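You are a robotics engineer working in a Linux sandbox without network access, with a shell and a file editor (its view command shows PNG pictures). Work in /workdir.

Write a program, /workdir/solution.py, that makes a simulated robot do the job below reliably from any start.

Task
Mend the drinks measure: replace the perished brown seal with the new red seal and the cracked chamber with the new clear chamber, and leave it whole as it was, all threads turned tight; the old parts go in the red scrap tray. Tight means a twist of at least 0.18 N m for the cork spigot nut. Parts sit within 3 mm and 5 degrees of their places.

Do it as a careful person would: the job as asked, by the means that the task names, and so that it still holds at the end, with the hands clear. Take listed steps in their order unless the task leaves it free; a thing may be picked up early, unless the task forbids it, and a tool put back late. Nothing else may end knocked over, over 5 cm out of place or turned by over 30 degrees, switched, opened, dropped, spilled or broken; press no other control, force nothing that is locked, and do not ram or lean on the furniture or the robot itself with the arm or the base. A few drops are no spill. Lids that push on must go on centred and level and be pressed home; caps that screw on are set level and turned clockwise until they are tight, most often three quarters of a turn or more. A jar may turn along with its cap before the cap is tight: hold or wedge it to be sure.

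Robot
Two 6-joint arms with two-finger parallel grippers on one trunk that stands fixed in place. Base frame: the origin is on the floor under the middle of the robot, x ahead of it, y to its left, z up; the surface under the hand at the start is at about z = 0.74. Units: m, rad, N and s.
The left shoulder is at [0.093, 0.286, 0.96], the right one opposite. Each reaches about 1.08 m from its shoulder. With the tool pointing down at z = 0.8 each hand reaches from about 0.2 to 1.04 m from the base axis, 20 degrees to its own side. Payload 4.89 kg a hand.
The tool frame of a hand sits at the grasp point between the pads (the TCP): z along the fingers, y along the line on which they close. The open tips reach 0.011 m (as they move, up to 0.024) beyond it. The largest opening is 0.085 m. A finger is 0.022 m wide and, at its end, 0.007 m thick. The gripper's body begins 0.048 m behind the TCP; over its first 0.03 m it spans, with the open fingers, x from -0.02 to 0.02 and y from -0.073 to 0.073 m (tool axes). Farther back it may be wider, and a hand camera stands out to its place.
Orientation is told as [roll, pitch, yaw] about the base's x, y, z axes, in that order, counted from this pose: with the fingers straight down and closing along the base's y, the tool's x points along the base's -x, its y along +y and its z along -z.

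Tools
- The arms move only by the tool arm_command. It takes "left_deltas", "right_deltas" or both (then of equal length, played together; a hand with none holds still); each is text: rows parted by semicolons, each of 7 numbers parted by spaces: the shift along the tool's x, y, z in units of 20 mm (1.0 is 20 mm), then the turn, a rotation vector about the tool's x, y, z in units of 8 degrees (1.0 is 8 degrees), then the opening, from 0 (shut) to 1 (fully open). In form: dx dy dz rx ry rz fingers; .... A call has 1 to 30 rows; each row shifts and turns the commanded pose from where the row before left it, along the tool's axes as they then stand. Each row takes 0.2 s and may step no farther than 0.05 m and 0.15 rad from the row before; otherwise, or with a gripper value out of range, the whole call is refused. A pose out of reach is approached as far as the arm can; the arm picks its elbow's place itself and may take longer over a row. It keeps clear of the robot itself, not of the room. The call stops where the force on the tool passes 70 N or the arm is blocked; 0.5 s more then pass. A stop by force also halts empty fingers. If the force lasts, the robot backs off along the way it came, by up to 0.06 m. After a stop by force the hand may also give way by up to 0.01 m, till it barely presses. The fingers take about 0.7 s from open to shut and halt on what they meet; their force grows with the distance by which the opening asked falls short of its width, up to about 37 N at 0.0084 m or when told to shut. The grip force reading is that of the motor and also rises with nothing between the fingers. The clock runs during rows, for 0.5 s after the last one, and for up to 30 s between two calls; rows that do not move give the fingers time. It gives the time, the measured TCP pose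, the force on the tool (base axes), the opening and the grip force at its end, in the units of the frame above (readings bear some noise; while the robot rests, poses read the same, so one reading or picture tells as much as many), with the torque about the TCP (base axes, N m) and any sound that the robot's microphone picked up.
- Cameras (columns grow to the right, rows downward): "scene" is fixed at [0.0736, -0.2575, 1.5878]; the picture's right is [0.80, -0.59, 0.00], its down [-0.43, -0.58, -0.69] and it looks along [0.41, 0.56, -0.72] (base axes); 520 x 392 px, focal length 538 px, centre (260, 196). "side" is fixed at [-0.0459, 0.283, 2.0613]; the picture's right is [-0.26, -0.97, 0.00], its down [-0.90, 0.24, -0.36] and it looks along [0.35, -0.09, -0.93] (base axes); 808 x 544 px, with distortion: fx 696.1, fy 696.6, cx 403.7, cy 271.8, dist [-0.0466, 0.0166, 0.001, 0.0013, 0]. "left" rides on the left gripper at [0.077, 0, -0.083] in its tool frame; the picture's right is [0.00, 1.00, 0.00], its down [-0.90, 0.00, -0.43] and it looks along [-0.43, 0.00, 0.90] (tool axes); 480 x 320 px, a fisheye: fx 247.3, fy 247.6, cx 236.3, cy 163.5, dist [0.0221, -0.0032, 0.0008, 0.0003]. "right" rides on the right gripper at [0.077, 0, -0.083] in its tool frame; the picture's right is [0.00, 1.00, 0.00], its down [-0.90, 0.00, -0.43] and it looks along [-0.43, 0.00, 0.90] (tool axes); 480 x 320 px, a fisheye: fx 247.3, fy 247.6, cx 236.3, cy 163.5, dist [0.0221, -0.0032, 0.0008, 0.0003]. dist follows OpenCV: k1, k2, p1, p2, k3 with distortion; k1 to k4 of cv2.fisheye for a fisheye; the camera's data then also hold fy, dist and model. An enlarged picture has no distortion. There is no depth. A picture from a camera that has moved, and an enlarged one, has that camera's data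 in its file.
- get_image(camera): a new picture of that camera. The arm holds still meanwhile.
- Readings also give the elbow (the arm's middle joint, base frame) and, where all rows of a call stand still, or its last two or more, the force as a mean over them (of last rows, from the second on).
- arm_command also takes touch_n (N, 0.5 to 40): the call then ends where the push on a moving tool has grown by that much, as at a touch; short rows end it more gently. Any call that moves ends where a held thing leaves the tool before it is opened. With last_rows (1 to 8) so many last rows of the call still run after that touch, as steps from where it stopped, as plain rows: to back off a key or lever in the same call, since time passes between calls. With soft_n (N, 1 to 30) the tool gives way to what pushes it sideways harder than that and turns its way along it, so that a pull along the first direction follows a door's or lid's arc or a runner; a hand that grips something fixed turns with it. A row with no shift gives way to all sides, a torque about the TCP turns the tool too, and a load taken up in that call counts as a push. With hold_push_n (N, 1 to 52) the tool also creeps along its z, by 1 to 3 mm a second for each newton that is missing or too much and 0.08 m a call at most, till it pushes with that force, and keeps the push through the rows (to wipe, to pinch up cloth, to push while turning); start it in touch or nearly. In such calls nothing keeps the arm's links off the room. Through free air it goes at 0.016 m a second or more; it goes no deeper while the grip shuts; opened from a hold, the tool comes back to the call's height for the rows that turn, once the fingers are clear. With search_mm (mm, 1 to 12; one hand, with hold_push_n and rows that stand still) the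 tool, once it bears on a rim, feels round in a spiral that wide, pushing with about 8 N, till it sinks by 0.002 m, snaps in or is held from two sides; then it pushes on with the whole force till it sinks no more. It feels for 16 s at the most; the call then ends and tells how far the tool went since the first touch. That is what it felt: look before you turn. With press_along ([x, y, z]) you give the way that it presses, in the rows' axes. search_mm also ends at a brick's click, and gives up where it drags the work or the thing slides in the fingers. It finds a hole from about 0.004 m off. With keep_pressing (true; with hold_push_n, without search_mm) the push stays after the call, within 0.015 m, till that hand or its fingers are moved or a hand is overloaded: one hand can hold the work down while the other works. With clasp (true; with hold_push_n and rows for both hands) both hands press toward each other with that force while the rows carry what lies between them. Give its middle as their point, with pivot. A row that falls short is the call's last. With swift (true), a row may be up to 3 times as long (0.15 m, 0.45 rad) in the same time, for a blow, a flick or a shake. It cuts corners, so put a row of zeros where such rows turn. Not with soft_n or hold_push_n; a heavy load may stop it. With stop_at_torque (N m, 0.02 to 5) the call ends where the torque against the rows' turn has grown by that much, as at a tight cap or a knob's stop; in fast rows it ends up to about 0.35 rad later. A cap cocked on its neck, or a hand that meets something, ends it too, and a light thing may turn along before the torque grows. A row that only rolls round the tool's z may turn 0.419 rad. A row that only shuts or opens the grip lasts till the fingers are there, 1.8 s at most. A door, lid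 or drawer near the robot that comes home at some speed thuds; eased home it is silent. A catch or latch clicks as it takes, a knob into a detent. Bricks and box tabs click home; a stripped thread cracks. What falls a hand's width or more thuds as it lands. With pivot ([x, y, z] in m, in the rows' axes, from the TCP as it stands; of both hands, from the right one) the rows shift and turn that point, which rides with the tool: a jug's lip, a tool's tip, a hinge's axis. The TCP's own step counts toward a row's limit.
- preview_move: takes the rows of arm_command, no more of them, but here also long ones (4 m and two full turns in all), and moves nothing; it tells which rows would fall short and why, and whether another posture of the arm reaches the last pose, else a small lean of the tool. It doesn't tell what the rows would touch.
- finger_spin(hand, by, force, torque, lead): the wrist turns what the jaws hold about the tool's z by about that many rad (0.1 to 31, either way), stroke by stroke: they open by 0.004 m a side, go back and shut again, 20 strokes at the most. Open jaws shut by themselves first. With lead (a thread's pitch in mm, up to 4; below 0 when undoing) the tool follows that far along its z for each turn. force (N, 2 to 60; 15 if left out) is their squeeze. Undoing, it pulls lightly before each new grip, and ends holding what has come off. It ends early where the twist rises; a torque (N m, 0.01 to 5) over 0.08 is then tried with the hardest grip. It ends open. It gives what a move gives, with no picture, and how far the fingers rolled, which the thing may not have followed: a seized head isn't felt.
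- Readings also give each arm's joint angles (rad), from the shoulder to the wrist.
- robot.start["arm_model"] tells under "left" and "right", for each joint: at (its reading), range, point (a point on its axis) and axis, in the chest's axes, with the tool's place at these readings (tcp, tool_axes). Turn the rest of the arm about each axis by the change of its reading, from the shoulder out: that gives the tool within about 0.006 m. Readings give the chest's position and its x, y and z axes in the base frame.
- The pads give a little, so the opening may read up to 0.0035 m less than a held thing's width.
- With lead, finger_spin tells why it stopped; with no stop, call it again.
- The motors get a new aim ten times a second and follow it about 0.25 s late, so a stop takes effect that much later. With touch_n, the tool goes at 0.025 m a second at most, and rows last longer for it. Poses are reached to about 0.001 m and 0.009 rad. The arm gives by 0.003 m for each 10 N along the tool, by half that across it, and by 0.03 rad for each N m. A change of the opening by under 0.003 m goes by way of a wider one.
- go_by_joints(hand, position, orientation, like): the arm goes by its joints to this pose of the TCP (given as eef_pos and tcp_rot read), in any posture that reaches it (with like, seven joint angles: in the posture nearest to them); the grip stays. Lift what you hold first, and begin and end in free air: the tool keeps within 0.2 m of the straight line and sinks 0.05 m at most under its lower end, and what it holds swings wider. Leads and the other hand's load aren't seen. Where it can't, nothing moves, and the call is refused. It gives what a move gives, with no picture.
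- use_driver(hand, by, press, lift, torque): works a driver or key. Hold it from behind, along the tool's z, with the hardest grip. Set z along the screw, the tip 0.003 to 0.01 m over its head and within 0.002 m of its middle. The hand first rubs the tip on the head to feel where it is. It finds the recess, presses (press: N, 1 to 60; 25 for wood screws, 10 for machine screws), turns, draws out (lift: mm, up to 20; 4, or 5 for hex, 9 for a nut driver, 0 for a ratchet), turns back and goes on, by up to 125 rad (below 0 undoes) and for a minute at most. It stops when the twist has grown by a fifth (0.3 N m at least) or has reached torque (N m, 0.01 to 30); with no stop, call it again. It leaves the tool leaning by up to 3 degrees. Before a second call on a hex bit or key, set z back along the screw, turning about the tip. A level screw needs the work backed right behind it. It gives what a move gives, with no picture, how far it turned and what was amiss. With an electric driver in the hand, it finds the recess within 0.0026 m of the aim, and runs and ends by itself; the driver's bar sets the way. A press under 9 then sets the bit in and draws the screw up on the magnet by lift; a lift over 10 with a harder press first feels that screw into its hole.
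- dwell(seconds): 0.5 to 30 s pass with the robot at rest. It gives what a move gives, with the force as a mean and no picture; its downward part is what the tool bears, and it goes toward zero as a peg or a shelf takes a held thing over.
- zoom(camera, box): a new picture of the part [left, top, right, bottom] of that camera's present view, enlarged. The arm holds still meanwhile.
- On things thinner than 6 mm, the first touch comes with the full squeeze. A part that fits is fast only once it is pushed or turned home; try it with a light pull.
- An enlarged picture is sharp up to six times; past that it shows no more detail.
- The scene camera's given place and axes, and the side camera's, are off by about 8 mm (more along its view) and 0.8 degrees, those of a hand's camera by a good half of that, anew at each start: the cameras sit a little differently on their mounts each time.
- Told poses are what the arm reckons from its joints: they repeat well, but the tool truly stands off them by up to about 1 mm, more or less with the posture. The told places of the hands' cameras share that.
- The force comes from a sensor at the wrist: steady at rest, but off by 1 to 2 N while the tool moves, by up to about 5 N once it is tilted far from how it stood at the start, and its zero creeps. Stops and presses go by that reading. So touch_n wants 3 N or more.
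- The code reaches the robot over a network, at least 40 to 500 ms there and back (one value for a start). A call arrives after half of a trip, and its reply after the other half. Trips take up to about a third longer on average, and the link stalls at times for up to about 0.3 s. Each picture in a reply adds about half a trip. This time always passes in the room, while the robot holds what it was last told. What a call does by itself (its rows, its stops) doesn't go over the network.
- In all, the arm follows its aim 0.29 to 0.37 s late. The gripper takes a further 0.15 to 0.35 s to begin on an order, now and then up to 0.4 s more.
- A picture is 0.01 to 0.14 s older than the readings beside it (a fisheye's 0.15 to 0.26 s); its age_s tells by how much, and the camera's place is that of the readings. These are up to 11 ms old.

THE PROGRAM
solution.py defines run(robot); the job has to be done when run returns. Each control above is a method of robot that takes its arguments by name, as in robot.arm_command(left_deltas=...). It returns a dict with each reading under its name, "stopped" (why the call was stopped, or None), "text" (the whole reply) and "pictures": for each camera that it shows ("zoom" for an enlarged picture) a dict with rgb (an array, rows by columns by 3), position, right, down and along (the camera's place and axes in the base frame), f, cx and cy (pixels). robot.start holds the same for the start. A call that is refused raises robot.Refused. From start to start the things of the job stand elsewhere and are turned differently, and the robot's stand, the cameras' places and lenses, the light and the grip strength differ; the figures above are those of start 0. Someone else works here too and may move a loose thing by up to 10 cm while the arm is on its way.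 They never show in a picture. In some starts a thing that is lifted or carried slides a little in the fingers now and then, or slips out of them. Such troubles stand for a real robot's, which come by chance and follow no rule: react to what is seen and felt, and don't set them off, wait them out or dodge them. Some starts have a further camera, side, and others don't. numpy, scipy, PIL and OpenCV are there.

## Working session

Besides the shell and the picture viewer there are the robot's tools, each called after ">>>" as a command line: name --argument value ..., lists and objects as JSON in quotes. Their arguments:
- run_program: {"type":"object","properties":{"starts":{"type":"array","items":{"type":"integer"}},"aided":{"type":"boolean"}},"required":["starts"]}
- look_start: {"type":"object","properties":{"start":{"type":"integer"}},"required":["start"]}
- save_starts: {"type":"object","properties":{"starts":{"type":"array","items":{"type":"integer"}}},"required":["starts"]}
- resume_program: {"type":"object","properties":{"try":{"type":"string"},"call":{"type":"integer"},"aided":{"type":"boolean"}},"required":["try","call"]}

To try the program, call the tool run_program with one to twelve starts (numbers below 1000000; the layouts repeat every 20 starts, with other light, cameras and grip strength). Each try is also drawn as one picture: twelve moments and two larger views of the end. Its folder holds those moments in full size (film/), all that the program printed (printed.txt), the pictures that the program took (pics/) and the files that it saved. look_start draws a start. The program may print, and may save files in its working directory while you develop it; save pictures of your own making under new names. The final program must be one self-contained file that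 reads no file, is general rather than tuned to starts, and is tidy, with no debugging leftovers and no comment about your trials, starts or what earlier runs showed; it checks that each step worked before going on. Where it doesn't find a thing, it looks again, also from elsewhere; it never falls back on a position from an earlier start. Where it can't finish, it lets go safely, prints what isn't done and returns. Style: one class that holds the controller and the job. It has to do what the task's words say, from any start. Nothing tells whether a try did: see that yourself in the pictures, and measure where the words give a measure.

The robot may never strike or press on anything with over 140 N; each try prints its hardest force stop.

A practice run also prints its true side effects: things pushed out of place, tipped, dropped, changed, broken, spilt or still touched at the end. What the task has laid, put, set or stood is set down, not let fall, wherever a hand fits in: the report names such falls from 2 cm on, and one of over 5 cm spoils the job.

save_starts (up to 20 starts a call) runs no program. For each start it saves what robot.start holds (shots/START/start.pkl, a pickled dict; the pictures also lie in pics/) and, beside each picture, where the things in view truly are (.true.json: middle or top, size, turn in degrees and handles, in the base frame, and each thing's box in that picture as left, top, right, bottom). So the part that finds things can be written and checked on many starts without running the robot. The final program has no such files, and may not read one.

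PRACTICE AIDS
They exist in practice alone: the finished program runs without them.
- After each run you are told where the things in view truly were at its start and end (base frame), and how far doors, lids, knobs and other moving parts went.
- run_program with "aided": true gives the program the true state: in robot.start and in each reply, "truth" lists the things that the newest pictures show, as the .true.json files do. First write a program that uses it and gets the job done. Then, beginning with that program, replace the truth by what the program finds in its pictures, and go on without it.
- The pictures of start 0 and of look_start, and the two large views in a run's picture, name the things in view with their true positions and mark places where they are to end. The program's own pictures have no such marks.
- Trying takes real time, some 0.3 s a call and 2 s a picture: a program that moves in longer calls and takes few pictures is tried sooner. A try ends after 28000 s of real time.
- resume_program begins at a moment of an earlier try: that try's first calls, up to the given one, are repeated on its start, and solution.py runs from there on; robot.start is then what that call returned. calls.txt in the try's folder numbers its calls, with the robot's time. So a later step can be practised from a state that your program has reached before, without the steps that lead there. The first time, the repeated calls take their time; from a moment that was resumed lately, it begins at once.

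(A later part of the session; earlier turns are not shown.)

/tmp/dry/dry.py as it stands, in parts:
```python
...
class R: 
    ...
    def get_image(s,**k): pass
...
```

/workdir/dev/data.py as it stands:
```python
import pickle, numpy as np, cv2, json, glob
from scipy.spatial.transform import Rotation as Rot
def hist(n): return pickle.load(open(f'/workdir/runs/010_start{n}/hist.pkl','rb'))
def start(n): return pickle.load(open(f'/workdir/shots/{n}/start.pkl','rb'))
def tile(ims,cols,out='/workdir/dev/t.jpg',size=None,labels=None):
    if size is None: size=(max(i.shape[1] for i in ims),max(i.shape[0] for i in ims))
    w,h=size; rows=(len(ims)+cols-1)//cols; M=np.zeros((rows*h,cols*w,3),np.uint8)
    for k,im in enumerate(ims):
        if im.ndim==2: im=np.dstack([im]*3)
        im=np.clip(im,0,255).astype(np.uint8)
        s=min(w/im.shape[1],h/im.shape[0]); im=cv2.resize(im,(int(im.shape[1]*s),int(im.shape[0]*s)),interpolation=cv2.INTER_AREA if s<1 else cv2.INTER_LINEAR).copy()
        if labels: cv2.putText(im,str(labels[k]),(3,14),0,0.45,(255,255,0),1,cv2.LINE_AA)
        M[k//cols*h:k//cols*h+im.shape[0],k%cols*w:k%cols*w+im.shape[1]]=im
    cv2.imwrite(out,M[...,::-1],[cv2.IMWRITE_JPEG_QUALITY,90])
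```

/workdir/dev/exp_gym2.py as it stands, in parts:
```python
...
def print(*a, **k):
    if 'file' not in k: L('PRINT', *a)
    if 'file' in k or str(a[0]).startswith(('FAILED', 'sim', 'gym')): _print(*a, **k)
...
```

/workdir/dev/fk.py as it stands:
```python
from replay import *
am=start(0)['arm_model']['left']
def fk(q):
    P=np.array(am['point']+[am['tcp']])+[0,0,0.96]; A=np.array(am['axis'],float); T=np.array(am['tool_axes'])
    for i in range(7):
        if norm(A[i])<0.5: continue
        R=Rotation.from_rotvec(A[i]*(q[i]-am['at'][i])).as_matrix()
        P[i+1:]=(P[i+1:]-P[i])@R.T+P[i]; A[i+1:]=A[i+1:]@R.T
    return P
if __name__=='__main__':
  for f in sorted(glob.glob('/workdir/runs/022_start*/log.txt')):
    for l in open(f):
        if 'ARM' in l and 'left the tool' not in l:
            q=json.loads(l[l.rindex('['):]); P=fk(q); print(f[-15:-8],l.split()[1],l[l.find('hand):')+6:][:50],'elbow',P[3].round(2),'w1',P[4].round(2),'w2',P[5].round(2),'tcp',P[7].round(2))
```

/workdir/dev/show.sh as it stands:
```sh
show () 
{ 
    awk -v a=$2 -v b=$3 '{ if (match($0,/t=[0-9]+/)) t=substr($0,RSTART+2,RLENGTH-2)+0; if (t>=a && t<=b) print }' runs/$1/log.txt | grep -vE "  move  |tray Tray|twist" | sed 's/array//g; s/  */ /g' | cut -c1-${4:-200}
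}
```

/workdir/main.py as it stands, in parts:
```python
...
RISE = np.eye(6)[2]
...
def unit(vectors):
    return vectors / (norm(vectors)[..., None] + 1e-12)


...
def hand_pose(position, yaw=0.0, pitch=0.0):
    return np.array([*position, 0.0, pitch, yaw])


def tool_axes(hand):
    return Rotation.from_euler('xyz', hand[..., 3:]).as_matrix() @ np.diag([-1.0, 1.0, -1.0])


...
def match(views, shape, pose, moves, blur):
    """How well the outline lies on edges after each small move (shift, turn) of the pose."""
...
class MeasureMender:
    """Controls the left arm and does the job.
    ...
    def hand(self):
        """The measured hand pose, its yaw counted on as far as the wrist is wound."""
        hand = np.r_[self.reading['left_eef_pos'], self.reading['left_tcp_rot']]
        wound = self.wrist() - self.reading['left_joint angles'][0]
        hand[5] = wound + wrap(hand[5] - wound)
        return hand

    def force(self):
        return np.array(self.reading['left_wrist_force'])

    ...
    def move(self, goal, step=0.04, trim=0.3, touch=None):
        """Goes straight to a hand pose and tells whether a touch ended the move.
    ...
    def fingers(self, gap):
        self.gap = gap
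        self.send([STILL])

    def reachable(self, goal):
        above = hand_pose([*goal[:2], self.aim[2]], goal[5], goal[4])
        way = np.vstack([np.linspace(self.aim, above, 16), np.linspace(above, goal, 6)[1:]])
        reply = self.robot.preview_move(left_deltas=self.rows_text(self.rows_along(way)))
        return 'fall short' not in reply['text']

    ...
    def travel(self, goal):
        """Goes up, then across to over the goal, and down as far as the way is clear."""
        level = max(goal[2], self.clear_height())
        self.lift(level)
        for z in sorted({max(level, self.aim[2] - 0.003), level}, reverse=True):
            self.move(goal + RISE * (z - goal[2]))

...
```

```bash
cd /workdir && source dev/show.sh; show 024_start24 985 1065 170; echo ......; show 024_start24 2470 2560 170
```

```text
t=988 JAMMED cork spigot nut ([0.297, 0.116, 0.752], 101)
t=990 confirm cork spigot nut [0.3253 0.137 0.7505] -> None score 0.05
t=996 inspect cork spigot nut [0.3253 0.137 0.7505] -> None score 0.43
t=1002 cands cork spigot nut [0.297 0.116 0.752] [0.188 0.157 0.76 ] [0.172 0.102 0.76 ] [ 0.395 -0.078 0.76 ] 0.62
t=1014 inspect cork spigot nut [0.2972 0.1156 0.7518] -> (([0.2972, 0.1161, 0.7511]), ([ 0.8587, -0.4822, -0.1735])) score 0.71
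t=1014 choose [ 0.2977 0.1158 0.7626 0. 1.0472 -0.5117] 120
t=1027 move TOUCH [0.2977 0.1158 0.7706] err [-0.2 -0.7 5.3 -8. -5.2] [ 1.6 -1.6 1.3]
PRINT cork spigot nut: something was in the way
t=1036 inspect cork spigot nut [0.2972 0.1161 0.7511] -> (([0.2973, 0.1163, 0.751 ]), ([ 0.8593, -0.4823, -0.1703])) score 0.71
t=1036 choose [ 0.2905 0.1201 0.7684 0. 0.3491 -0.5114] 120
t=1051 confirm cork spigot nut [0.2973 0.1163 0.751 ] -> [-0.1 -0.2 0. ] score 0.66
t=1056 picked cork spigot nut [-0.0134 0. 0.014 ]
t=1056 hold cork spigot nut [-0.0151 0. 0.0155] 79.8 0.0269 score 0.69
 WRONG hold [ 0.002 -0.0007 -0.0025] tilt 101 est 100.0
t=1056 choose [ 0.3242 0.0272 0.764 0. -0.8 -0.75 ] 2312
t=1063 hold cork spigot nut [-0.0144 0.0001 0.0149] 79.8 0.0269 score 0.58
PRINT cork spigot nut: the arm fell short
......
t=2474 TOSSED perished seal drop ([0.395, 0.333, 0.751], 0)
t=2476 confirm perished seal [0.3677 0.3078 0.7462] -> None score 0.11
t=2482 inspect perished seal [0.3677 0.3078 0.7462] -> None score 0.51
t=2490 cands perished seal [0.416 0.317 0.746] [0.47 0.369 0.751] 0.8
t=2502 inspect perished seal [0.4155 0.3168 0.7462] -> (([0.4138, 0.3171, 0.7507]), ([ 0., 0., -1.])) score 0.91
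t=2502 WRONG find perished seal [0.4138 0.3171 0.7507] 180.0 ([0.395, 0.333, 0.751], 0)
t=2513 confirm perished seal [0.4138 0.3171 0.7507] -> [-0.2 0.2 0. ] score 0.91
t=2513 WRONG find perished seal [0.4136 0.3173 0.7507] 180.0 ([0.395, 0.333, 0.751], 0)
t=2513 choose [ 0.4077 0.3133 0.771 0. -0.5236 0.6 ] 576
t=2526 confirm perished seal [0.4136 0.3173 0.7507] -> [-1.2 2.6 0. ] score 0.75
t=2534 picked perished seal [0.0041 0. 0.0215]
t=2534 hold perished seal [0.0011 0.0014 0.0242] -149.6 0.0461 score 0.71
 WRONG hold [0.0831 0.021 0.1233] tilt 0 est 180.0
t=2534 choose [0.3834 0.3486 0.7828 0. 0.2 0. ] 2176
t=2541 hold perished seal [0.0012 0.0015 0.0235] -149.6 0.0461 score 0.66
 WRONG hold [-0.0467 -0.0161 0.1431] tilt 0 est 138.0
t=2545 move TOUCH [0.3834 0.3485 0.7881] err [-0.9 -0.1 34.7 5. -1. ] [ 0.5 -0.5 -1.8]
PRINT perished seal: something was under it
t=2547 hold perished seal [0.0005 0.0016 0.0257] -149.6 0.0461 score 0.7
 WRONG hold [-0.0459 -0.0175 0.141 ] tilt 0 est 138.0
t=2547 choose [0.2855 0.1034 0.7792 0. 0. 0. ] 2176
t=2553 hold perished seal [-0.0001 0.0013 0.0267] -149.6 0.0461 score 0.72
 WRONG hold [-0.1098 0.2284 0.1477] tilt 0 est 149.0
t=2558 move TOUCH [0.2849 0.1037 0.7862] err [ 0.5 0. 12.1 -3. -5. ] [ 1. -0.8 -1.8]
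```

```bash
cd /workdir/dev && python3 replay.py 024_start24:2495:2536 024_start24:1020:1064 >/dev/null; cd ..; grep -n "arm_command" runs/024_start24/calls.txt | awk '$2>1060 && $2<1075' | cut -c1-200 | head -5; source dev/show.sh; show 024_start32 634 760 150 | grep -v "hold\|confirm"; show 024_start32 1773 1900 150 | grep -v "hold\|confirm\|tray T"
```

```text
580:580 1062.8 s arm_command
582:582 1065.8 s arm_command
583:583 1068.6 s arm_command
584:584 1073.1 s arm_command
t=634 JAMMED new chamber ([0.458, 0.082, 0.762], 90)
t=644 inspect new chamber [0.4546 0.0959 0.7628] -> (([0.4584, 0.082 , 0.7617]), ([-1. , 0.0035, 0.007 ])) score 0.51
t=644 choose [ 0.4662 0.0798 0.7709 0. 0.8727 -0.2 ] 96
t=666 picked new chamber [-0.0022 0. 0.0122]
t=666 choose [ 0.3632 0.0679 0.7723 0. -0.7067 -0.5 ] 1632
t=679 move TOUCH [0.3648 0.0669 0.7477] err [-0.2 -0.3 25.5 -4. -0.3] [-0.5 0.6 0.6]
PRINT new chamber: dev: parked for a fresh grip
t=686 choose [ 0.3706 0.063 0.7758 0. 0. -0.4376] 576
t=704 picked new chamber [-0.0003 0. 0.0115]
t=704 choose [0.3514 0.1501 0.7762 0. 0.0037 0. ] 544
t=714 move TOUCH [0.3515 0.1501 0.7511] err [-0. -0.3 24.8 0. -3.7] [ 0. -0.5 1. ]
PRINT new chamber: dev: parked for a fresh grip
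t=720 choose [0.3528 0.1498 0.7748 0. 0. 0. ] 576
t=737 picked new chamber [-0.0002 0. 0.0114]
t=737 choose [0.3529 0.1501 0.775 0. 0.0037 0. ] 544
t=747 move TOUCH [0.3529 0.1501 0.75 ] err [ 0.3 -0.4 25.1 0. 5.3] [ 0.1 -0.3 1. ]
PRINT new chamber: dev: parked for a fresh grip
t=752 choose [0.3527 0.1494 0.7748 0. 0. 0. ] 576
t=1773 JAMMED cracked chamber ([0.31, 0.141, 0.762], 90)
t=1789 inspect cracked chamber [0.318 0.1366 0.7628] -> (([0.3094, 0.1408, 0.7618]), ([ 0.7119, -0.7023, 0.0035])) score 0.41
t=1789 choose [ 0.3116 0.1386 0.7762 0. 0. -0.6 ] 144
t=1802 move TOUCH [0.3116 0.1386 0.7842] err [ 0.3 -0.7 22.9 3. -2. ] [-1.6 -1. 1.1]
PRINT cracked chamber: something was in the way
t=1816 inspect cracked chamber [0.3094 0.1408 0.7618] -> (([0.3098, 0.1407, 0.7614]), ([ 0.7168, -0.6973, 0. ])) score 0.43
t=1816 choose [0.3113 0.1396 0.7757 0. 0.0873 2.2 ] 144
t=1828 move TOUCH [0.3113 0.1396 0.7837] err [-0.2 -0.1 23.9 2. -2.3] [-1.2 -0.7 -0.5]
PRINT cracked chamber: something was in the way
t=1844 inspect cracked chamber [0.3098 0.1407 0.7614] -> (([0.3094, 0.1407, 0.7619]), ([-0.7144, 0.6998, 0.0035])) score 0.43
t=1844 choose [ 0.3119 0.1831 0.7726 0. 0. -0.4 ] 297
t=1855 move TOUCH [0.3119 0.1831 0.7806] err [ 0.2 -0.7 31.1 1. -1. ] [-1.3 -0.2 -0.1]
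PRINT cracked chamber: something was in the way
t=1869 inspect cracked chamber [0.3094 0.1407 0.7619] -> (([0.3098, 0.1408, 0.7615]), ([ 0.7144, -0.6998, 0. ])) score 0.43
t=1869 choose [ 0.311 0.1394 0.7757 0. -0.0873 -0.6 ] 144
t=1881 move TOUCH [0.311 0.1394 0.7837] err [ 0.5 -0.3 22.4 2. 0.3] [-1.8 -0.3 0.8]
PRINT cracked chamber: something was in the way
t=1895 inspect cracked chamber [0.3098 0.1408 0.7615] -> (([0.3099, 0.1406, 0.7606]), ([ 0.7144, -0.6998, 0. ])) score 0.43
t=1895 choose [ 0.3204 0.1327 0.7707 0. 0.7854 -0.6 ] 144
```

View /workdir/dev/t.jpg

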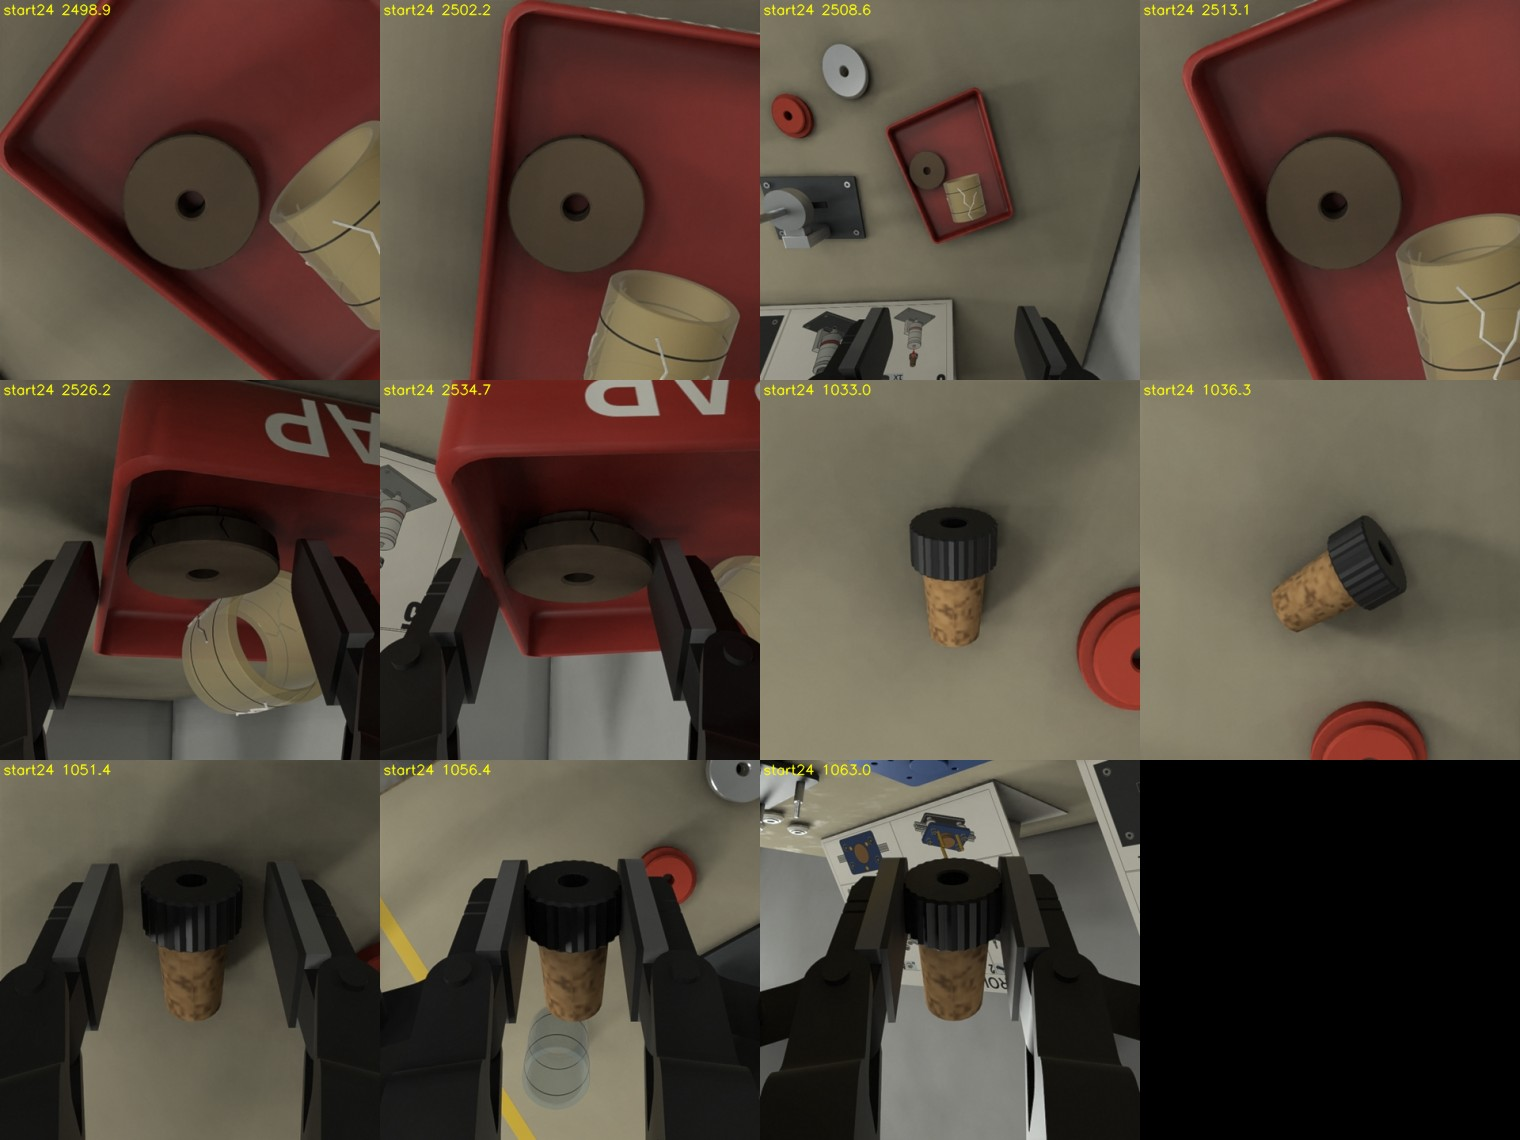

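```bash
cd /workdir && grep -h " hold " runs/021_*/log.txt runs/018_*/log.txt runs/024_*/log.txt runs/022_*/log.txt | grep -v WRONG | python3 -c "
import sys,re,collections,numpy as np
D=collections.defaultdict(list)
for l in sys.stdin:
    m=re.match(r't=\d+ hold ([a-z ]+) \[.*\] (\S+) (\S+) score',l); D[m[1]].append(float(m[3]))
for k,v in D.items(): print(k,len(v),np.percentile(v,[0,1,10,50,90,99,100]))
"; cd dev; cat > k1.py <<'E'
from fk import *
print(np.array(am['point']),np.array(am['axis']),am['at'])
def ik(h):
    def f(x):
        q=np.r_[x[:2],0,x[2:5],0]; P=fk(q); return np.r_[P[7]-h[:3],0.2*(unit(P[7]-P[6])-tool_axes(h)[:,2])]
    x=least_squares(f,[0,0,1.8,1.4,1.57]).x; return np.r_[x[:2],0,x[2:5],0]
for z in (0.765,0.945,1.08):
    print('z',z)
    for x in (0.18,0.22,0.26,0.3,0.38):
        print(x,[fk(ik(hand_pose([x,y,z])))[3,1].round(2).item() for y in (-0.1,0,0.1,0.15,0.2,0.25,0.3)])
E
python3 k1.py; grep "ARM" ../runs/024_start32/log.txt | python3 -c "
import sys,json
from fk import *
for l in list(sys.stdin)[::2]:
    q=json.loads(l[l.rindex('['):]); P=fk(q); print(l.split()[1],'elbow',P[3].round(2),'w1',P[4].round(2),'tcp',P[7].round(2))
"
```

```text
[[ 0.06    0.42    0.    ]
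 [ 0.0922  0.2858  0.    ]
 [ 0.0922  0.2858  0.    ]
 [-0.0826  0.3786  0.3983]
 [ 0.2958  0.4694  0.4459]
 [ 0.3254  0.3459  0.4459]
 [ 0.4224  0.3694  0.3456]] [[ 0.      0.     -1.    ]
 [-0.2333  0.9724  0.    ]
 [ 0.      0.      0.    ]
 [-0.2333  0.9724  0.    ]
 [ 0.2333 -0.9724  0.    ]
 [ 0.9724  0.2333 -0.0022]
 [ 0.0028 -0.0022  1.    ]] [-0.23544, -0.3564, 0.0, 1.80554, 1.44705, 1.57359, -0.23719]
z 0.765
0.18 [0.24, 0.3, 0.35, 0.38, 0.41, 0.43, 0.38]
0.22 [0.24, 0.3, 0.35, 0.38, 0.4, 0.42, 0.45]
0.26 [0.24, 0.3, 0.35, 0.37, 0.4, 0.41, 0.41]
0.3 [0.24, 0.3, 0.35, 0.37, 0.39, 0.41, 0.41]
0.38 [0.24, 0.29, 0.34, 0.36, 0.38, 0.4, 0.42]
z 0.945
0.18 [0.35, 0.44, 0.51, 0.54, 0.54, 0.5, 0.36]
0.22 [0.34, 0.42, 0.49, 0.51, 0.51, 0.47, 0.38]
0.26 [0.34, 0.41, 0.47, 0.49, 0.48, 0.45, 0.39]
0.3 [0.33, 0.4, 0.45, 0.46, 0.46, 0.44, 0.4]
0.38 [0.31, 0.37, 0.42, 0.43, 0.43, 0.43, 0.41]
z 1.08
0.18 [0.39, 0.48, 0.54, 0.56, 0.55, 0.5, 0.37]
0.22 [0.38, 0.46, 0.52, 0.53, 0.52, 0.47, 0.38]
0.26 [0.37, 0.45, 0.5, 0.51, 0.49, 0.46, 0.39]
0.3 [0.36, 0.43, 0.48, 0.48, 0.47, 0.45, 0.4]
0.38 [0.34, 0.4, 0.44, 0.45, 0.44, 0.43, 0.41]
415.1 elbow [-0.08  0.54  1.34] w1 [0.21 0.28 1.32] tcp [0.2  0.12 1.08]
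490.5 elbow [-0.11  0.54  1.33] w1 [0.19 0.31 1.26] tcp [0.19 0.15 1.02]
502.3 elbow [-0.11  0.54  1.33] w1 [0.19 0.31 1.22] tcp [0.19 0.15 0.98]
525.1 elbow [-0.11  0.54  1.33] w1 [0.19 0.31 1.25] tcp [0.19 0.15 1.01]
537.9 elbow [-0.11  0.54  1.33] w1 [0.19 0.31 1.26] tcp [0.19 0.15 1.01]
560.2 elbow [-0.11  0.55  1.33] w1 [0.19 0.31 1.26] tcp [0.19 0.15 1.02]
564.3 elbow [-0.12  0.55  1.33] w1 [0.19 0.31 1.28] tcp [0.19 0.15 1.03]
1682.9 elbow [0.39 0.24 1.16] w1 [0.71 0.08 1.01] tcp [0.5  0.02 0.81]Traceback (most recent call last):
  File "<string>", line 5, in <module>
    m=re.match(r't=\d+ hold ([a-z ]+) \[.*\] (\S+) (\S+) score',l); D[m[1]].append(float(m[3]))
                                                                      ~^^^
TypeError: 'NoneType' object is not subscriptable
```

```bash
cd /workdir && cat main.py > solution.py && cat >> solution.py <<'E'
def run(robot):
    np.set_printoptions(precision=3, suppress=True)
    m = MeasureMender(robot); m.rod = np.array([0.452, 0.16])
    robot.arm_command(right_deltas='; '.join(['0 -2.2 0 0 0 0 1'] * 7))
    goal = np.array([0.3242, 0.0272, 0.764, 0, -0.8, -0.75])
    m.travel(goal); print(m.reachable(goal), m.hand(), m.reading['left_joint angles'])
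    try: m.move(goal + RISE * 0.04)
    except RuntimeError as e: print(e)
    print(m.hand(), m.reading['left_joint angles'], [l for l in m.reading['text'].split('\n') if not l.startswith(('left_', 'right_', 'chest', 'truth'))])
    m.reading = robot.dwell(seconds=1); print(m.hand(), m.force())
    robot.get_image(camera='scene')
E
```

```text
(no output)
```

>>> run_program --starts '[24]' --aided true

```text
start 24: the program ran to its end; ended at 14 s after 9 calls; force stops 0; side effects: none; picture: runs/025_start24/film.png
truly, at the start (base frame, m): new red seal middle [0.326, 0.158, 0.747], turned -62.0 degrees; new clear chamber middle [0.445, 0.027, 0.764], turned -134.0 degrees; chrome chamber top middle [0.452, 0.16, 0.863], turned -90.0 degrees; cork spigot nut middle [0.452, 0.16, 0.891], turned -90.0 degrees; perished brown seal middle [0.452, 0.16, 0.813], turned -90.0 degrees; cracked chamber middle [0.452, 0.16, 0.838], turned -90.0 degrees; red scrap tray top [0.419, 0.351, 0.744], turned -70.0 degrees; red scrap tray middle [0.419, 0.351, 0.752], turned -70.0 degrees; yellow cup peg middle [0.302, -0.113, 0.774], turned -90.0 degrees; yellow cup peg middle [0.302, -0.145, 0.774], turned -90.0 degrees; yellow cup peg middle [0.302, -0.177, 0.774], turned -90.0 degrees; black thumb nut middle [0.402, -0.1, 0.747], turned -90.0 degrees
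truly, at the end (base frame, m): new red seal middle [0.326, 0.158, 0.747], turned -62.0 degrees; new clear chamber middle [0.445, 0.027, 0.764], turned -134.0 degrees; chrome chamber top middle [0.452, 0.16, 0.863], turned -90.0 degrees; cork spigot nut middle [0.452, 0.16, 0.891], turned -90.0 degrees; perished brown seal middle [0.452, 0.16, 0.813], turned -90.0 degrees; cracked chamber middle [0.452, 0.16, 0.838], turned -90.0 degrees; red scrap tray top [0.419, 0.351, 0.744], turned -70.0 degrees; yellow cup peg middle [0.302, -0.113, 0.774], turned -90.0 degrees; black thumb nut middle [0.402, -0.1, 0.747], turned -90.0 degrees; yellow cup peg middle [0.302, -0.145, 0.774], turned -90.0 degrees; small wooden peg block middle [0.302, -0.145, 0.747], turned -90.0 degrees; black thumb nut middle [0.402, -0.152, 0.747], turned -90.0 degrees; yellow cup peg middle [0.302, -0.177, 0.774], turned -90.0 degrees; black thumb nut middle [0.402, -0.204, 0.747], turned -90.0 degrees; blue trolley deck middle [0.507, -0.18, 0.752], turned -93.0 degrees; black thumb nut middle [0.402, -0.256, 0.747], turned -90.0 degrees
True [ 0.324  0.028  0.945  0.002 -0.803 -0.752] [0.654, 0.038, 0.0, 2.599, 3.438, 1.501, -0.068]
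[ 0.324  0.028  0.803  0.002 -0.803 -0.752] [0.653, 0.696, 0.0, 2.62, 4.115, 1.499, -0.07] ['time: 11.9', "left joints allow a turn about the tool's z of: [2.967, -2.967]"]
[ 0.324  0.028  0.804  0.002 -0.803 -0.752] [-0.2 -0.9  1.1]
```

```bash
cd /workdir && cat main.py > solution.py && cat >> solution.py <<'E'
def run(robot):
    np.set_printoptions(precision=3, suppress=True)
    m = MeasureMender(robot); m.rod = np.array([0.452, 0.16])
    robot.arm_command(right_deltas='; '.join(['0 -2.2 0 0 0 0 1'] * 7))
    goal = np.array([0.3242, 0.0272, 0.764, 0, -0.8, -0.75])
    m.travel(goal); m.fingers(0.03); print(robot.start['arm_model']['left']['range'])
    m.move(goal + RISE * 0.04)
    for dz in (0.006, -0.025):
        try: print(m.move(goal + RISE * dz, step=0.005, touch=4))
        except RuntimeError as e: print(e)
        print(m.hand(), m.force(), m.reading['left_joint angles'], [l for l in m.reading['text'].split('\n') if not l.startswith(('left_', 'right_', 'chest', 'truth'))])
    robot.get_image(camera='scene')
E
grep -h " hold " runs/021_*/log.txt runs/018_*/log.txt runs/024_*/log.txt runs/022_*/log.txt | grep -v WRONG | python3 -c "
import sys,re,collections,numpy as np
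D=collections.defaultdict(list)
for l in sys.stdin:
    m=re.match(r't=\d+ hold ([a-z ]+) \[.*\] (\S+) (\S+) score',l)
    if m: D[m[1]].append(float(m[3]))
for k,v in D.items(): print(k,len(v),np.percentile(v,[0,1,10,50,90,97,99,100]))
"
```

```text
cork spigot nut 206 [0.0267   0.0267   0.0269   0.0272   0.0281   0.0282   0.029485 0.0296  ]
chrome top 118 [0.0451   0.0451   0.0451   0.0459   0.0461   0.0461   0.046432 0.0465  ]
cracked chamber 66 [0.0432 0.0432 0.0432 0.044  0.0441 0.0442 0.0442 0.0442]
perished seal 68 [0.0435 0.0435 0.0439 0.044  0.0442 0.0461 0.0461 0.0461]
new seal 54 [0.0413 0.0413 0.0432 0.0436 0.0441 0.0442 0.0442 0.0442]
new chamber 114 [0.0432   0.0432   0.0432   0.0435   0.044    0.0441   0.044187 0.0442  ]
```

>>> run_program --starts '[24]' --aided true

```text
start 24: the program ran to its end; ended at 18 s after 10 calls; force stops 0; side effects: none; picture: runs/026_start24/film.png
truly, at the start (base frame, m): new red seal middle [0.326, 0.158, 0.747], turned -62.0 degrees; new clear chamber middle [0.445, 0.027, 0.764], turned -134.0 degrees; chrome chamber top middle [0.452, 0.16, 0.863], turned -90.0 degrees; cork spigot nut middle [0.452, 0.16, 0.891], turned -90.0 degrees; perished brown seal middle [0.452, 0.16, 0.813], turned -90.0 degrees; cracked chamber middle [0.452, 0.16, 0.838], turned -90.0 degrees; red scrap tray top [0.419, 0.351, 0.744], turned -70.0 degrees; red scrap tray middle [0.419, 0.351, 0.752], turned -70.0 degrees; yellow cup peg middle [0.302, -0.113, 0.774], turned -90.0 degrees; yellow cup peg middle [0.302, -0.145, 0.774], turned -90.0 degrees; yellow cup peg middle [0.302, -0.177, 0.774], turned -90.0 degrees; black thumb nut middle [0.402, -0.1, 0.747], turned -90.0 degrees
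truly, at the end (base frame, m): new red seal middle [0.326, 0.158, 0.747], turned -62.0 degrees; new clear chamber middle [0.445, 0.027, 0.764], turned -134.0 degrees; chrome chamber top middle [0.452, 0.16, 0.863], turned -90.0 degrees; cork spigot nut middle [0.452, 0.16, 0.891], turned -90.0 degrees; perished brown seal middle [0.452, 0.16, 0.813], turned -90.0 degrees; cracked chamber middle [0.452, 0.16, 0.838], turned -90.0 degrees; red scrap tray top [0.419, 0.351, 0.744], turned -70.0 degrees; yellow cup peg middle [0.302, -0.113, 0.774], turned -90.0 degrees; black thumb nut middle [0.402, -0.1, 0.747], turned -90.0 degrees; yellow cup peg middle [0.302, -0.145, 0.774], turned -90.0 degrees; small wooden peg block middle [0.302, -0.145, 0.747], turned -90.0 degrees; black thumb nut middle [0.402, -0.152, 0.747], turned -90.0 degrees; yellow cup peg middle [0.302, -0.177, 0.774], turned -90.0 degrees; black thumb nut middle [0.402, -0.204, 0.747], turned -90.0 degrees; blue trolley deck middle [0.507, -0.18, 0.752], turned -93.0 degrees; black thumb nut middle [0.402, -0.256, 0.747], turned -90.0 degrees
[[-2.96706, 2.96706], [-1.65806, 1.95477], [0.0, 0.0], [0.03491, 2.86234], [-1.15192, 4.76475], [-2.96706, 2.96706], [-3.05433, 3.05433]]
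False
[ 0.324  0.028  0.77  -0.005 -0.801 -0.747] [-0.5 -0.7  1.2] [0.653, 0.845, 0.0, 2.588, 4.231, 1.499, -0.065] ['time: 16.5', "left joints allow a turn about the tool's z of: [2.967, -2.967]"]
the arm fell short
[ 0.324  0.028  0.765 -0.005 -0.801 -0.747] [-0.5 -1.   0.7] [0.654, 0.866, 0.0, 2.583, 4.246, 1.499, -0.065] ['time: 17.9', "left hand out of reach, approached as far as the arm can: row 2 (row 2: the arm would meet the robot's body; short by 0.004 m and 0.0 rad)", "left joints allow a turn about the tool's z of: [2.967, -2.967]"]
```

```bash
cd /workdir && for n in 21 26 33; do echo == $n; grep -E "PRINT|NUDGED|WRONG find|ARM|jam" runs/024_start$n/log.txt | grep -v "dev: parked" | sed 's/PRINT [a-z ]*: /  /' | cut -c1-130 | uniq -c | sed 's/^ *//' | head -30; done; grep -E " hold cork.* 0.0(28[5-9]|29)" runs/0{18,21,22,24}_*/log.txt | cut -c1-120
```

```text
== 21
1    ARM 500.6 stopped in row 7 (left hand): the held thing left the tool; the commanded pose is now the measured one [] [0.534, 0.2
1   it slipped out of the fingers
2   it is no longer between the fingers
1 t=633 NUDGED cork spigot nut [0.2636 0.1517 0.7534] -> [0.2735 0.174  0.7519]
2   something was in the way
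1 t=864 NUDGED new chamber [0.3494 0.2983 0.7627] -> [0.3113 0.3233 0.7618]
1 jam failed there is no way for the hand
1   it is no longer between the fingers
2   something was in the way
1 t=1785 NUDGED cork spigot nut [0.283  0.195  0.7537] -> [0.2734 0.1915 0.7522]
2   something was in the way
1 t=1847 NUDGED cork spigot nut [0.2659 0.1859 0.7524] -> [0.2665 0.1851 0.7523]
2   something was in the way
1 t=1908 NUDGED cork spigot nut [0.2654 0.1859 0.7526] -> [0.2713 0.1783 0.7524]
2   something was in the way
1 t=1977 NUDGED cork spigot nut [0.2686 0.1829 0.7537] -> [0.3033 0.1536 0.7523]
1   it is no longer between the fingers
1 t=2444    WRONG find perished seal [0.4277 0.4011 0.7586] 23.0 ([0.428, 0.398, 0.751], 0)
1 PRINT gym recovered 9
1 PRINT sim 2443.8 real 3327 cpu 220
== 26
2   the arm fell short
1 t=949    WRONG find cork spigot nut [0.4154 0.1358 0.7627] 12.0 ([0.415, 0.136, 0.76], 0)
1 jam failed there is no way for the hand
1 t=1344    WRONG find cork spigot nut [0.4158 0.135  0.7627] 12.0 ([0.415, 0.136, 0.76], 0)
1 jam failed there is no way for the hand
1    ARM 1544.8 None ["left hand out of reach, approached as far as the arm can: row 13 (row 13: the arm would meet the robot's body
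1   the arm fell short
1    ARM 1672.1 stopped in row 3 (left hand): the arm was blocked (forearm on something outside); the commanded pose is now the meas
1 jam failed the arm was stopped (stopped in row 3 (left hand): the arm was blocked (forearm on something outside); the commanded po
1 PRINT gym recovered 9
1 PRINT sim 1724.6 real 2534 cpu 205
== 33
2   it is no longer between the fingers
1 t=1637    WRONG find new chamber [0.3996 0.0427 0.764 ] 0.0 ([0.395, 0.045, 0.768], 169)
1 PRINT FAILED t=1820 perished seal spin lost; truly ([0.135, 0.123, 0.053], 0)
1 PRINT gym recovered 8
1 PRINT sim 1852.5 real 2684 cpu 244
runs/024_start26/log.txt:t=430 hold cork spigot nut [-0.0107  0.0005  0.0233] 134.3 0.0296 score 0.58
runs/024_start26/log.txt:t=436 hold cork spigot nut [-0.0104  0.0004  0.0231] 134.3 0.0296 score 0.55
runs/024_start33/log.txt:t=1040 hold cork spigot nut [-0.0085  0.      0.0059] 35.3 0.0292 score 0.43
runs/024_start33/log.txt:t=1045 hold cork spigot nut [-0.0085  0.      0.0059] 35.3 0.0292 score 0.26
runs/024_start33/log.txt:t=1426 hold cork spigot nut [-0.0084  0.      0.0051] 34.6 0.0295 score 0.27
runs/024_start33/log.txt:t=1431 hold cork spigot nut [-0.0084  0.      0.0051] 34.6 0.0292 score 0.31
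```

```bash
cd /workdir && source dev/show.sh; show 024_start21 490 640 150 | grep -v "tray T\|cands"; echo; show 024_start21 1690 1980 140 | grep -E "choose|TOUCH|inspect"; show 024_start26 0 3000 150 | grep -B3 "fell short" | head -8; cd dev; python3 replay.py 024_start21:545:600 024_start21:1720:1742 024_start21:1810:1822 024_start21:1870:1880 024_start26:945:950 024_start21:2440:2445
```

```text
t=495 confirm cork spigot nut [0.3108 0.1649 0.7522] -> [-0.5 0. 0. ] score 0.59
 ARM 500.6 stopped in row 7 (left hand): the held thing left the tool; the commanded pose is now the measured one [] [0.534, 0.239, 0.0, 1.874, 1.349,
PRINT cork spigot nut: it slipped out of the fingers
t=505 confirm cork spigot nut [0.3115 0.1689 0.7601] -> None score 0.19
t=511 inspect cork spigot nut [0.3115 0.1689 0.7601] -> (([0.3107, 0.1757, 0.7602]), ([ 0., 0., -1.])) score 0.59
t=511 choose [ 0.3179 0.1657 0.784 0. -0.8727 2.2 ] 576
t=529 confirm cork spigot nut [0.3107 0.1757 0.7602] -> [-0.6 0.9 0. ] score 0.61
t=534 picked cork spigot nut [0.0105 0. 0.0245]
t=534 hold cork spigot nut [0.011 0.0003 0.0237] -130.0 0.0273 score 0.64
t=534 choose [ 0.2914 0.127 0.7612 0. 1.12 -0.75 ] 2176
t=542 hold cork spigot nut [ 0.0112 -0. 0.0232] -130.0 0.0273 score 0.62
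t=550 move TOUCH [0.2914 0.1274 0.7358] err [ 0.4 -0.2 26.2 0. -1. ] [-0.7 -2.5 3.1]
PRINT cork spigot nut: dev: parked for a fresh grip
t=557 confirm cork spigot nut [0.2729 0.1448 0.7608] -> None score 0.18
t=564 inspect cork spigot nut [0.2729 0.1448 0.7608] -> (([0.2636, 0.1517, 0.7533]), ([-0.7252, 0.6564, -0.2079])) score 0.59
t=564 choose [ 0.2703 0.1456 0.7716 0. -0.2618 -0.7357] 144
t=580 confirm cork spigot nut [0.2636 0.1517 0.7533] -> None score 0.67
PRINT cork spigot nut: it is no longer between the fingers
t=589 inspect cork spigot nut [0.2636 0.1517 0.7533] -> (([0.2636, 0.1519, 0.7529]), ([-0.733 , 0.655 , -0.1834])) score 0.62
t=589 choose [ 0.2709 0.1441 0.7712 0. -0.1745 -0.4 ] 144
t=604 confirm cork spigot nut [0.2636 0.1519 0.7529] -> None score 0.64
PRINT cork spigot nut: it is no longer between the fingers
t=612 inspect cork spigot nut [0.2636 0.1519 0.7529] -> (([0.2636, 0.1517, 0.7534]), ([-0.7288, 0.6558, -0.1971])) score 0.6
t=612 choose [0.2498 0.1197 0.7728 0. 0. 0. ] 297
t=630 move TOUCH [0.2756 0.1794 0.7728] err [-11.7 -27.9 -0.6 3. -5. ] [-0.6 -0.3 -0.1]
t=633 NUDGED cork spigot nut [0.2636 0.1517 0.7534] -> [0.2735 0.174 0.7519]
t=638 inspect cork spigot nut [0.2735 0.174 0.7519] -> (([0.2758, 0.1751, 0.7535]), ([-0.9218, 0.3392, -0.1877])) score 0.59
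t=638 choose [ 0.2857 0.1715 0.7719 0. -0.1745 -0.3526] 120

t=1706 inspect cork spigot nut [0.2836 0.195 0.7522] -> (([0.2827, 0.195 , 0.7544]), ([-0.9683, 0.1726, -0.1806])) score 0.53
t=1706 choose [0.2831 0.1602 0.7728 0. 0. 0. ] 11
t=1730 choose [ 0.3039 0.1888 0.7704 0. 0.6109 -0.4 ] 96
t=1739 move TOUCH [0.3039 0.1888 0.7784] err [ 0.4 -0.2 26.4 7. 2.1] [-0.3 -2.2 0.2]
t=1747 inspect cork spigot nut [0.2823 0.1947 0.7544] -> (([0.283 , 0.1946, 0.7522]), ([-0.9715, 0.172 , -0.1632])) score 0.53
t=1747 choose [ 0.2935 0.1934 0.7702 0. -0.1745 -0.4 ] 96
t=1758 move TOUCH [0.2935 0.1934 0.7782] err [ 0.4 0.1 33.3 0. -3.5] [-0.3 -1. 0.1]
t=1765 inspect cork spigot nut [0.283 0.1946 0.7522] -> (([0.283 , 0.195 , 0.7537]), ([-0.9695, 0.1729, -0.1736])) score 0.53
t=1765 choose [ 0.3157 0.2069 0.7728 0. 0. -0.4 ] 297
t=1782 move TOUCH [0.2546 0.1847 0.7728] err [47.2 16.7 1.3 5. 2. ] [-1.4 -3.4 3.7]
t=1790 inspect cork spigot nut [0.2734 0.1915 0.7522] -> (([0.2656, 0.186 , 0.7529]), ([-0.9825, 0.0976, -0.1588])) score 0.55
t=1790 choose [ 0.2893 0.1803 0.7675 0. 0.7854 -0.4 ] 120
t=1801 move TOUCH [0.2893 0.1803 0.7755] err [ 0.4 0. 30.4 -2. 1.6] [ 0.5 -3. 0.2]
t=1810 inspect cork spigot nut [0.2656 0.186 0.7529] -> (([0.2656, 0.1861, 0.7532]), ([-0.9813, 0.0976, -0.1657])) score 0.58
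t=1810 choose [ 0.2748 0.184 0.7709 0. -0.2618 0.2 ] 120
t=1819 move TOUCH [0.2748 0.184 0.7789] err [ 0.1 -0.8 31.5 3. -0.2] [-0.3 -2.2 0.3]
t=1828 inspect cork spigot nut [0.2656 0.1861 0.7532] -> (([0.2659, 0.1859, 0.7524]), ([-0.9819, 0.0961, -0.163 ])) score 0.57
t=1828 choose [0.2451 0.2138 0.7728 0. 0. 0. ] 297
t=1845 move TOUCH [0.2839 0.1617 0.7728] err [-38.1 50.6 0.4 -2. 0. ] [-0.7 -2.5 2. ]
t=1852 inspect cork spigot nut [0.2665 0.1851 0.7523] -> (([0.2657, 0.1864, 0.7528]), ([-0.982 , 0.0966, -0.1622])) score 0.58
t=1852 choose [ 0.2789 0.1851 0.7711 0. 0. -0.4 ] 120
t=1864 move TOUCH [0.2789 0.1851 0.7791] err [-0.6 -0.4 31. -2. -4. ] [-0.5 -1.4 -0.1]
t=1871 inspect cork spigot nut [0.2657 0.1864 0.7528] -> (([0.2653, 0.186 , 0.7538]), ([-0.9811, 0.0941, -0.1692])) score 0.57
t=1871 choose [ 0.2853 0.1841 0.7706 0. 0.4363 -0.0956] 120
t=1881 move TOUCH [0.2853 0.1841 0.7786] err [-0.8 -0.4 33.5 2. 1.7] [-0.6 -1.9 -0.3]
t=1889 inspect cork spigot nut [0.2653 0.186 0.7538] -> (([0.2654, 0.1859, 0.7526]), ([-0.9838, 0.0935, -0.1529])) score 0.57
t=1889 choose [0.2446 0.2138 0.7728 0. 0. 0.4 ] 297
t=1906 move TOUCH [0.2834 0.1617 0.7728] err [-30.4 41.2 0.4 -2. 3. ] [ 0. -0.8 -1.3]
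t=1915 inspect cork spigot nut [0.2713 0.1783 0.7524] -> (([0.269 , 0.183 , 0.7522]), ([-0.9871, 0.0347, -0.156 ])) score 0.56
t=1915 choose [ 0.2946 0.1821 0.7659 0. 0.8727 -0.0351] 96
t=1926 move TOUCH [0.2946 0.1821 0.7739] err [-0.2 0.3 36. 0. 0.3] [ 0. -2.2 0.7]
t=1934 inspect cork spigot nut [0.269 0.183 0.7522] -> (([0.2691, 0.1831, 0.7525]), ([-0.9866, 0.0346, -0.1593])) score 0.58
t=1934 choose [ 0.2852 0.1826 0.7704 0. 0.1745 -0.035 ] 96
t=1944 move TOUCH [0.2852 0.1826 0.7784] err [ 0.4 -0.2 30.6 -2. -3.5] [-0.3 -1.2 -1.1]
t=1952 inspect cork spigot nut [0.2691 0.1831 0.7525] -> (([0.2686, 0.1829, 0.7537]), ([-0.9861, 0.0314, -0.1631])) score 0.59
t=1952 choose [ 0.2419 0.2053 0.7728 0. 0. -1.2 ] 297
 WRONG hold [ 0.002 -0.0005 -0.002 ] tilt 101 est 100.0
t=859 choose [ 0.3959 0.1409 0.7656 0. -0.8 -0.25 ] 2312
t=865 hold cork spigot nut [-0.0158 0.0002 0.0184] 89.8 0.0273 score 0.62
PRINT cork spigot nut: the arm fell short
t=876 hold cork spigot nut [-0.0154 0.0001 0.018 ] 89.8 0.0273 score 0.63
t=876 choose [ 0.3971 0.1407 0.7657 0. -0.8 -0.25 ] 2312
t=879 hold cork spigot nut [-0.0156 0.0002 0.0182] 89.8 0.0273 score 0.63
PRINT cork spigot nut: the arm fell short
['start21 557.7', 'start21 560.4', 'start21 564.0', 'start21 580.7', 'start21 585.6', 'start21 589.0', 'start21 1729.9', 'start21 1871.2', 'start26 949.0', 'start21 2444.1']
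```

View /workdir/dev/t.jpg

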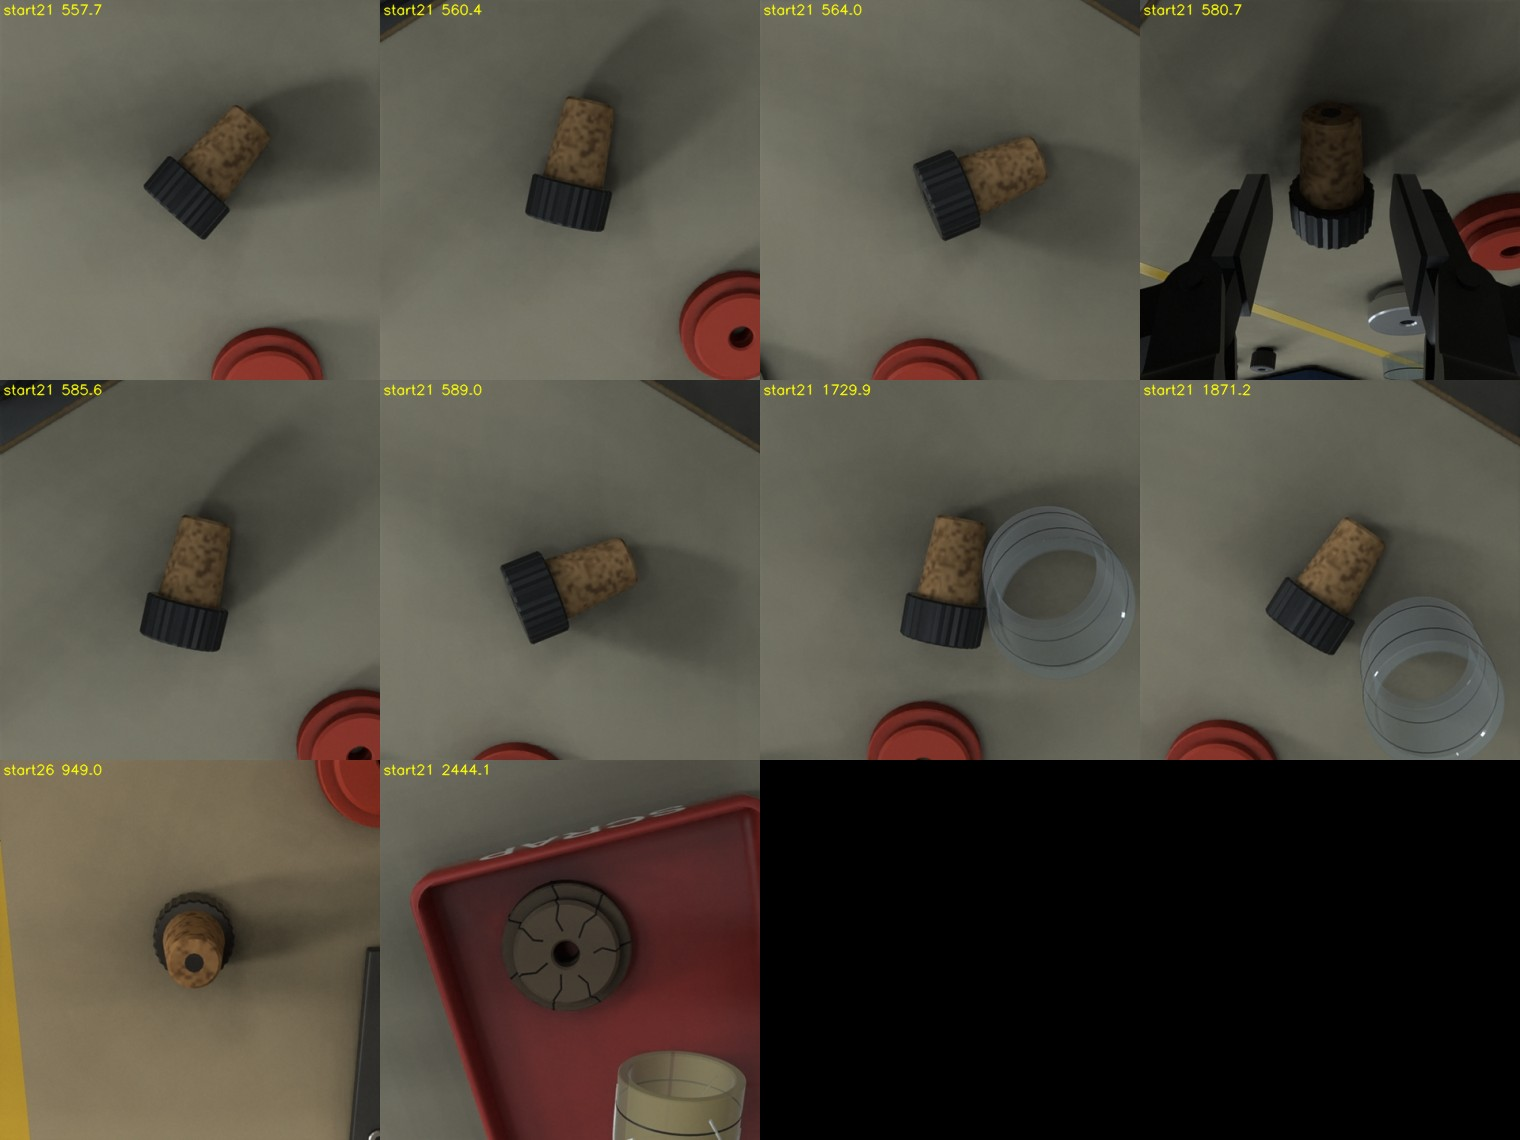

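```bash
cd /workdir && awk '$2>858 && $2<880' runs/024_start26/calls.txt; cat main.py > solution.py && cat >> solution.py <<'E'
def run(robot):
    np.set_printoptions(precision=3, suppress=True)
    m = MeasureMender(robot); m.rod = np.array([0.452, 0.26])
    robot.arm_command(right_deltas='; '.join(['0 -2.2 0 0 0 0 1'] * 7))
    goal = np.array([0.3959, 0.1409, 0.7656, 0, -0.8, -0.25])
    m.travel(goal); m.fingers(0.027)
    for dz, touch in ((0.04, None), (0.006, 4), (-0.025, 3)):
        try: print(m.move(goal + RISE * dz, step=0.005 if touch else 0.04, touch=touch))
        except RuntimeError as e: print(e)
        print(m.hand(), m.force(), m.reading['left_joint angles'], [l for l in m.reading['text'].split('\n') if not l.startswith(('left', 'right_', 'chest', 'truth')) or 'reach' in l])
E
```

```text
517 858.6 s arm_command
518 858.7 s zoom
519 860.3 s preview_move
520 860.4 s preview_move
521 860.5 s preview_move
522 861.8 s arm_command
523 864.6 s arm_command
524 864.7 s zoom
525 867.1 s arm_command
526 869.7 s arm_command
527 874.0 s arm_command
528 876.2 s arm_command
529 876.3 s zoom
530 877.8 s preview_move
531 877.9 s preview_move
532 878.0 s preview_move
533 879.3 s arm_command
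534 879.4 s zoom
```

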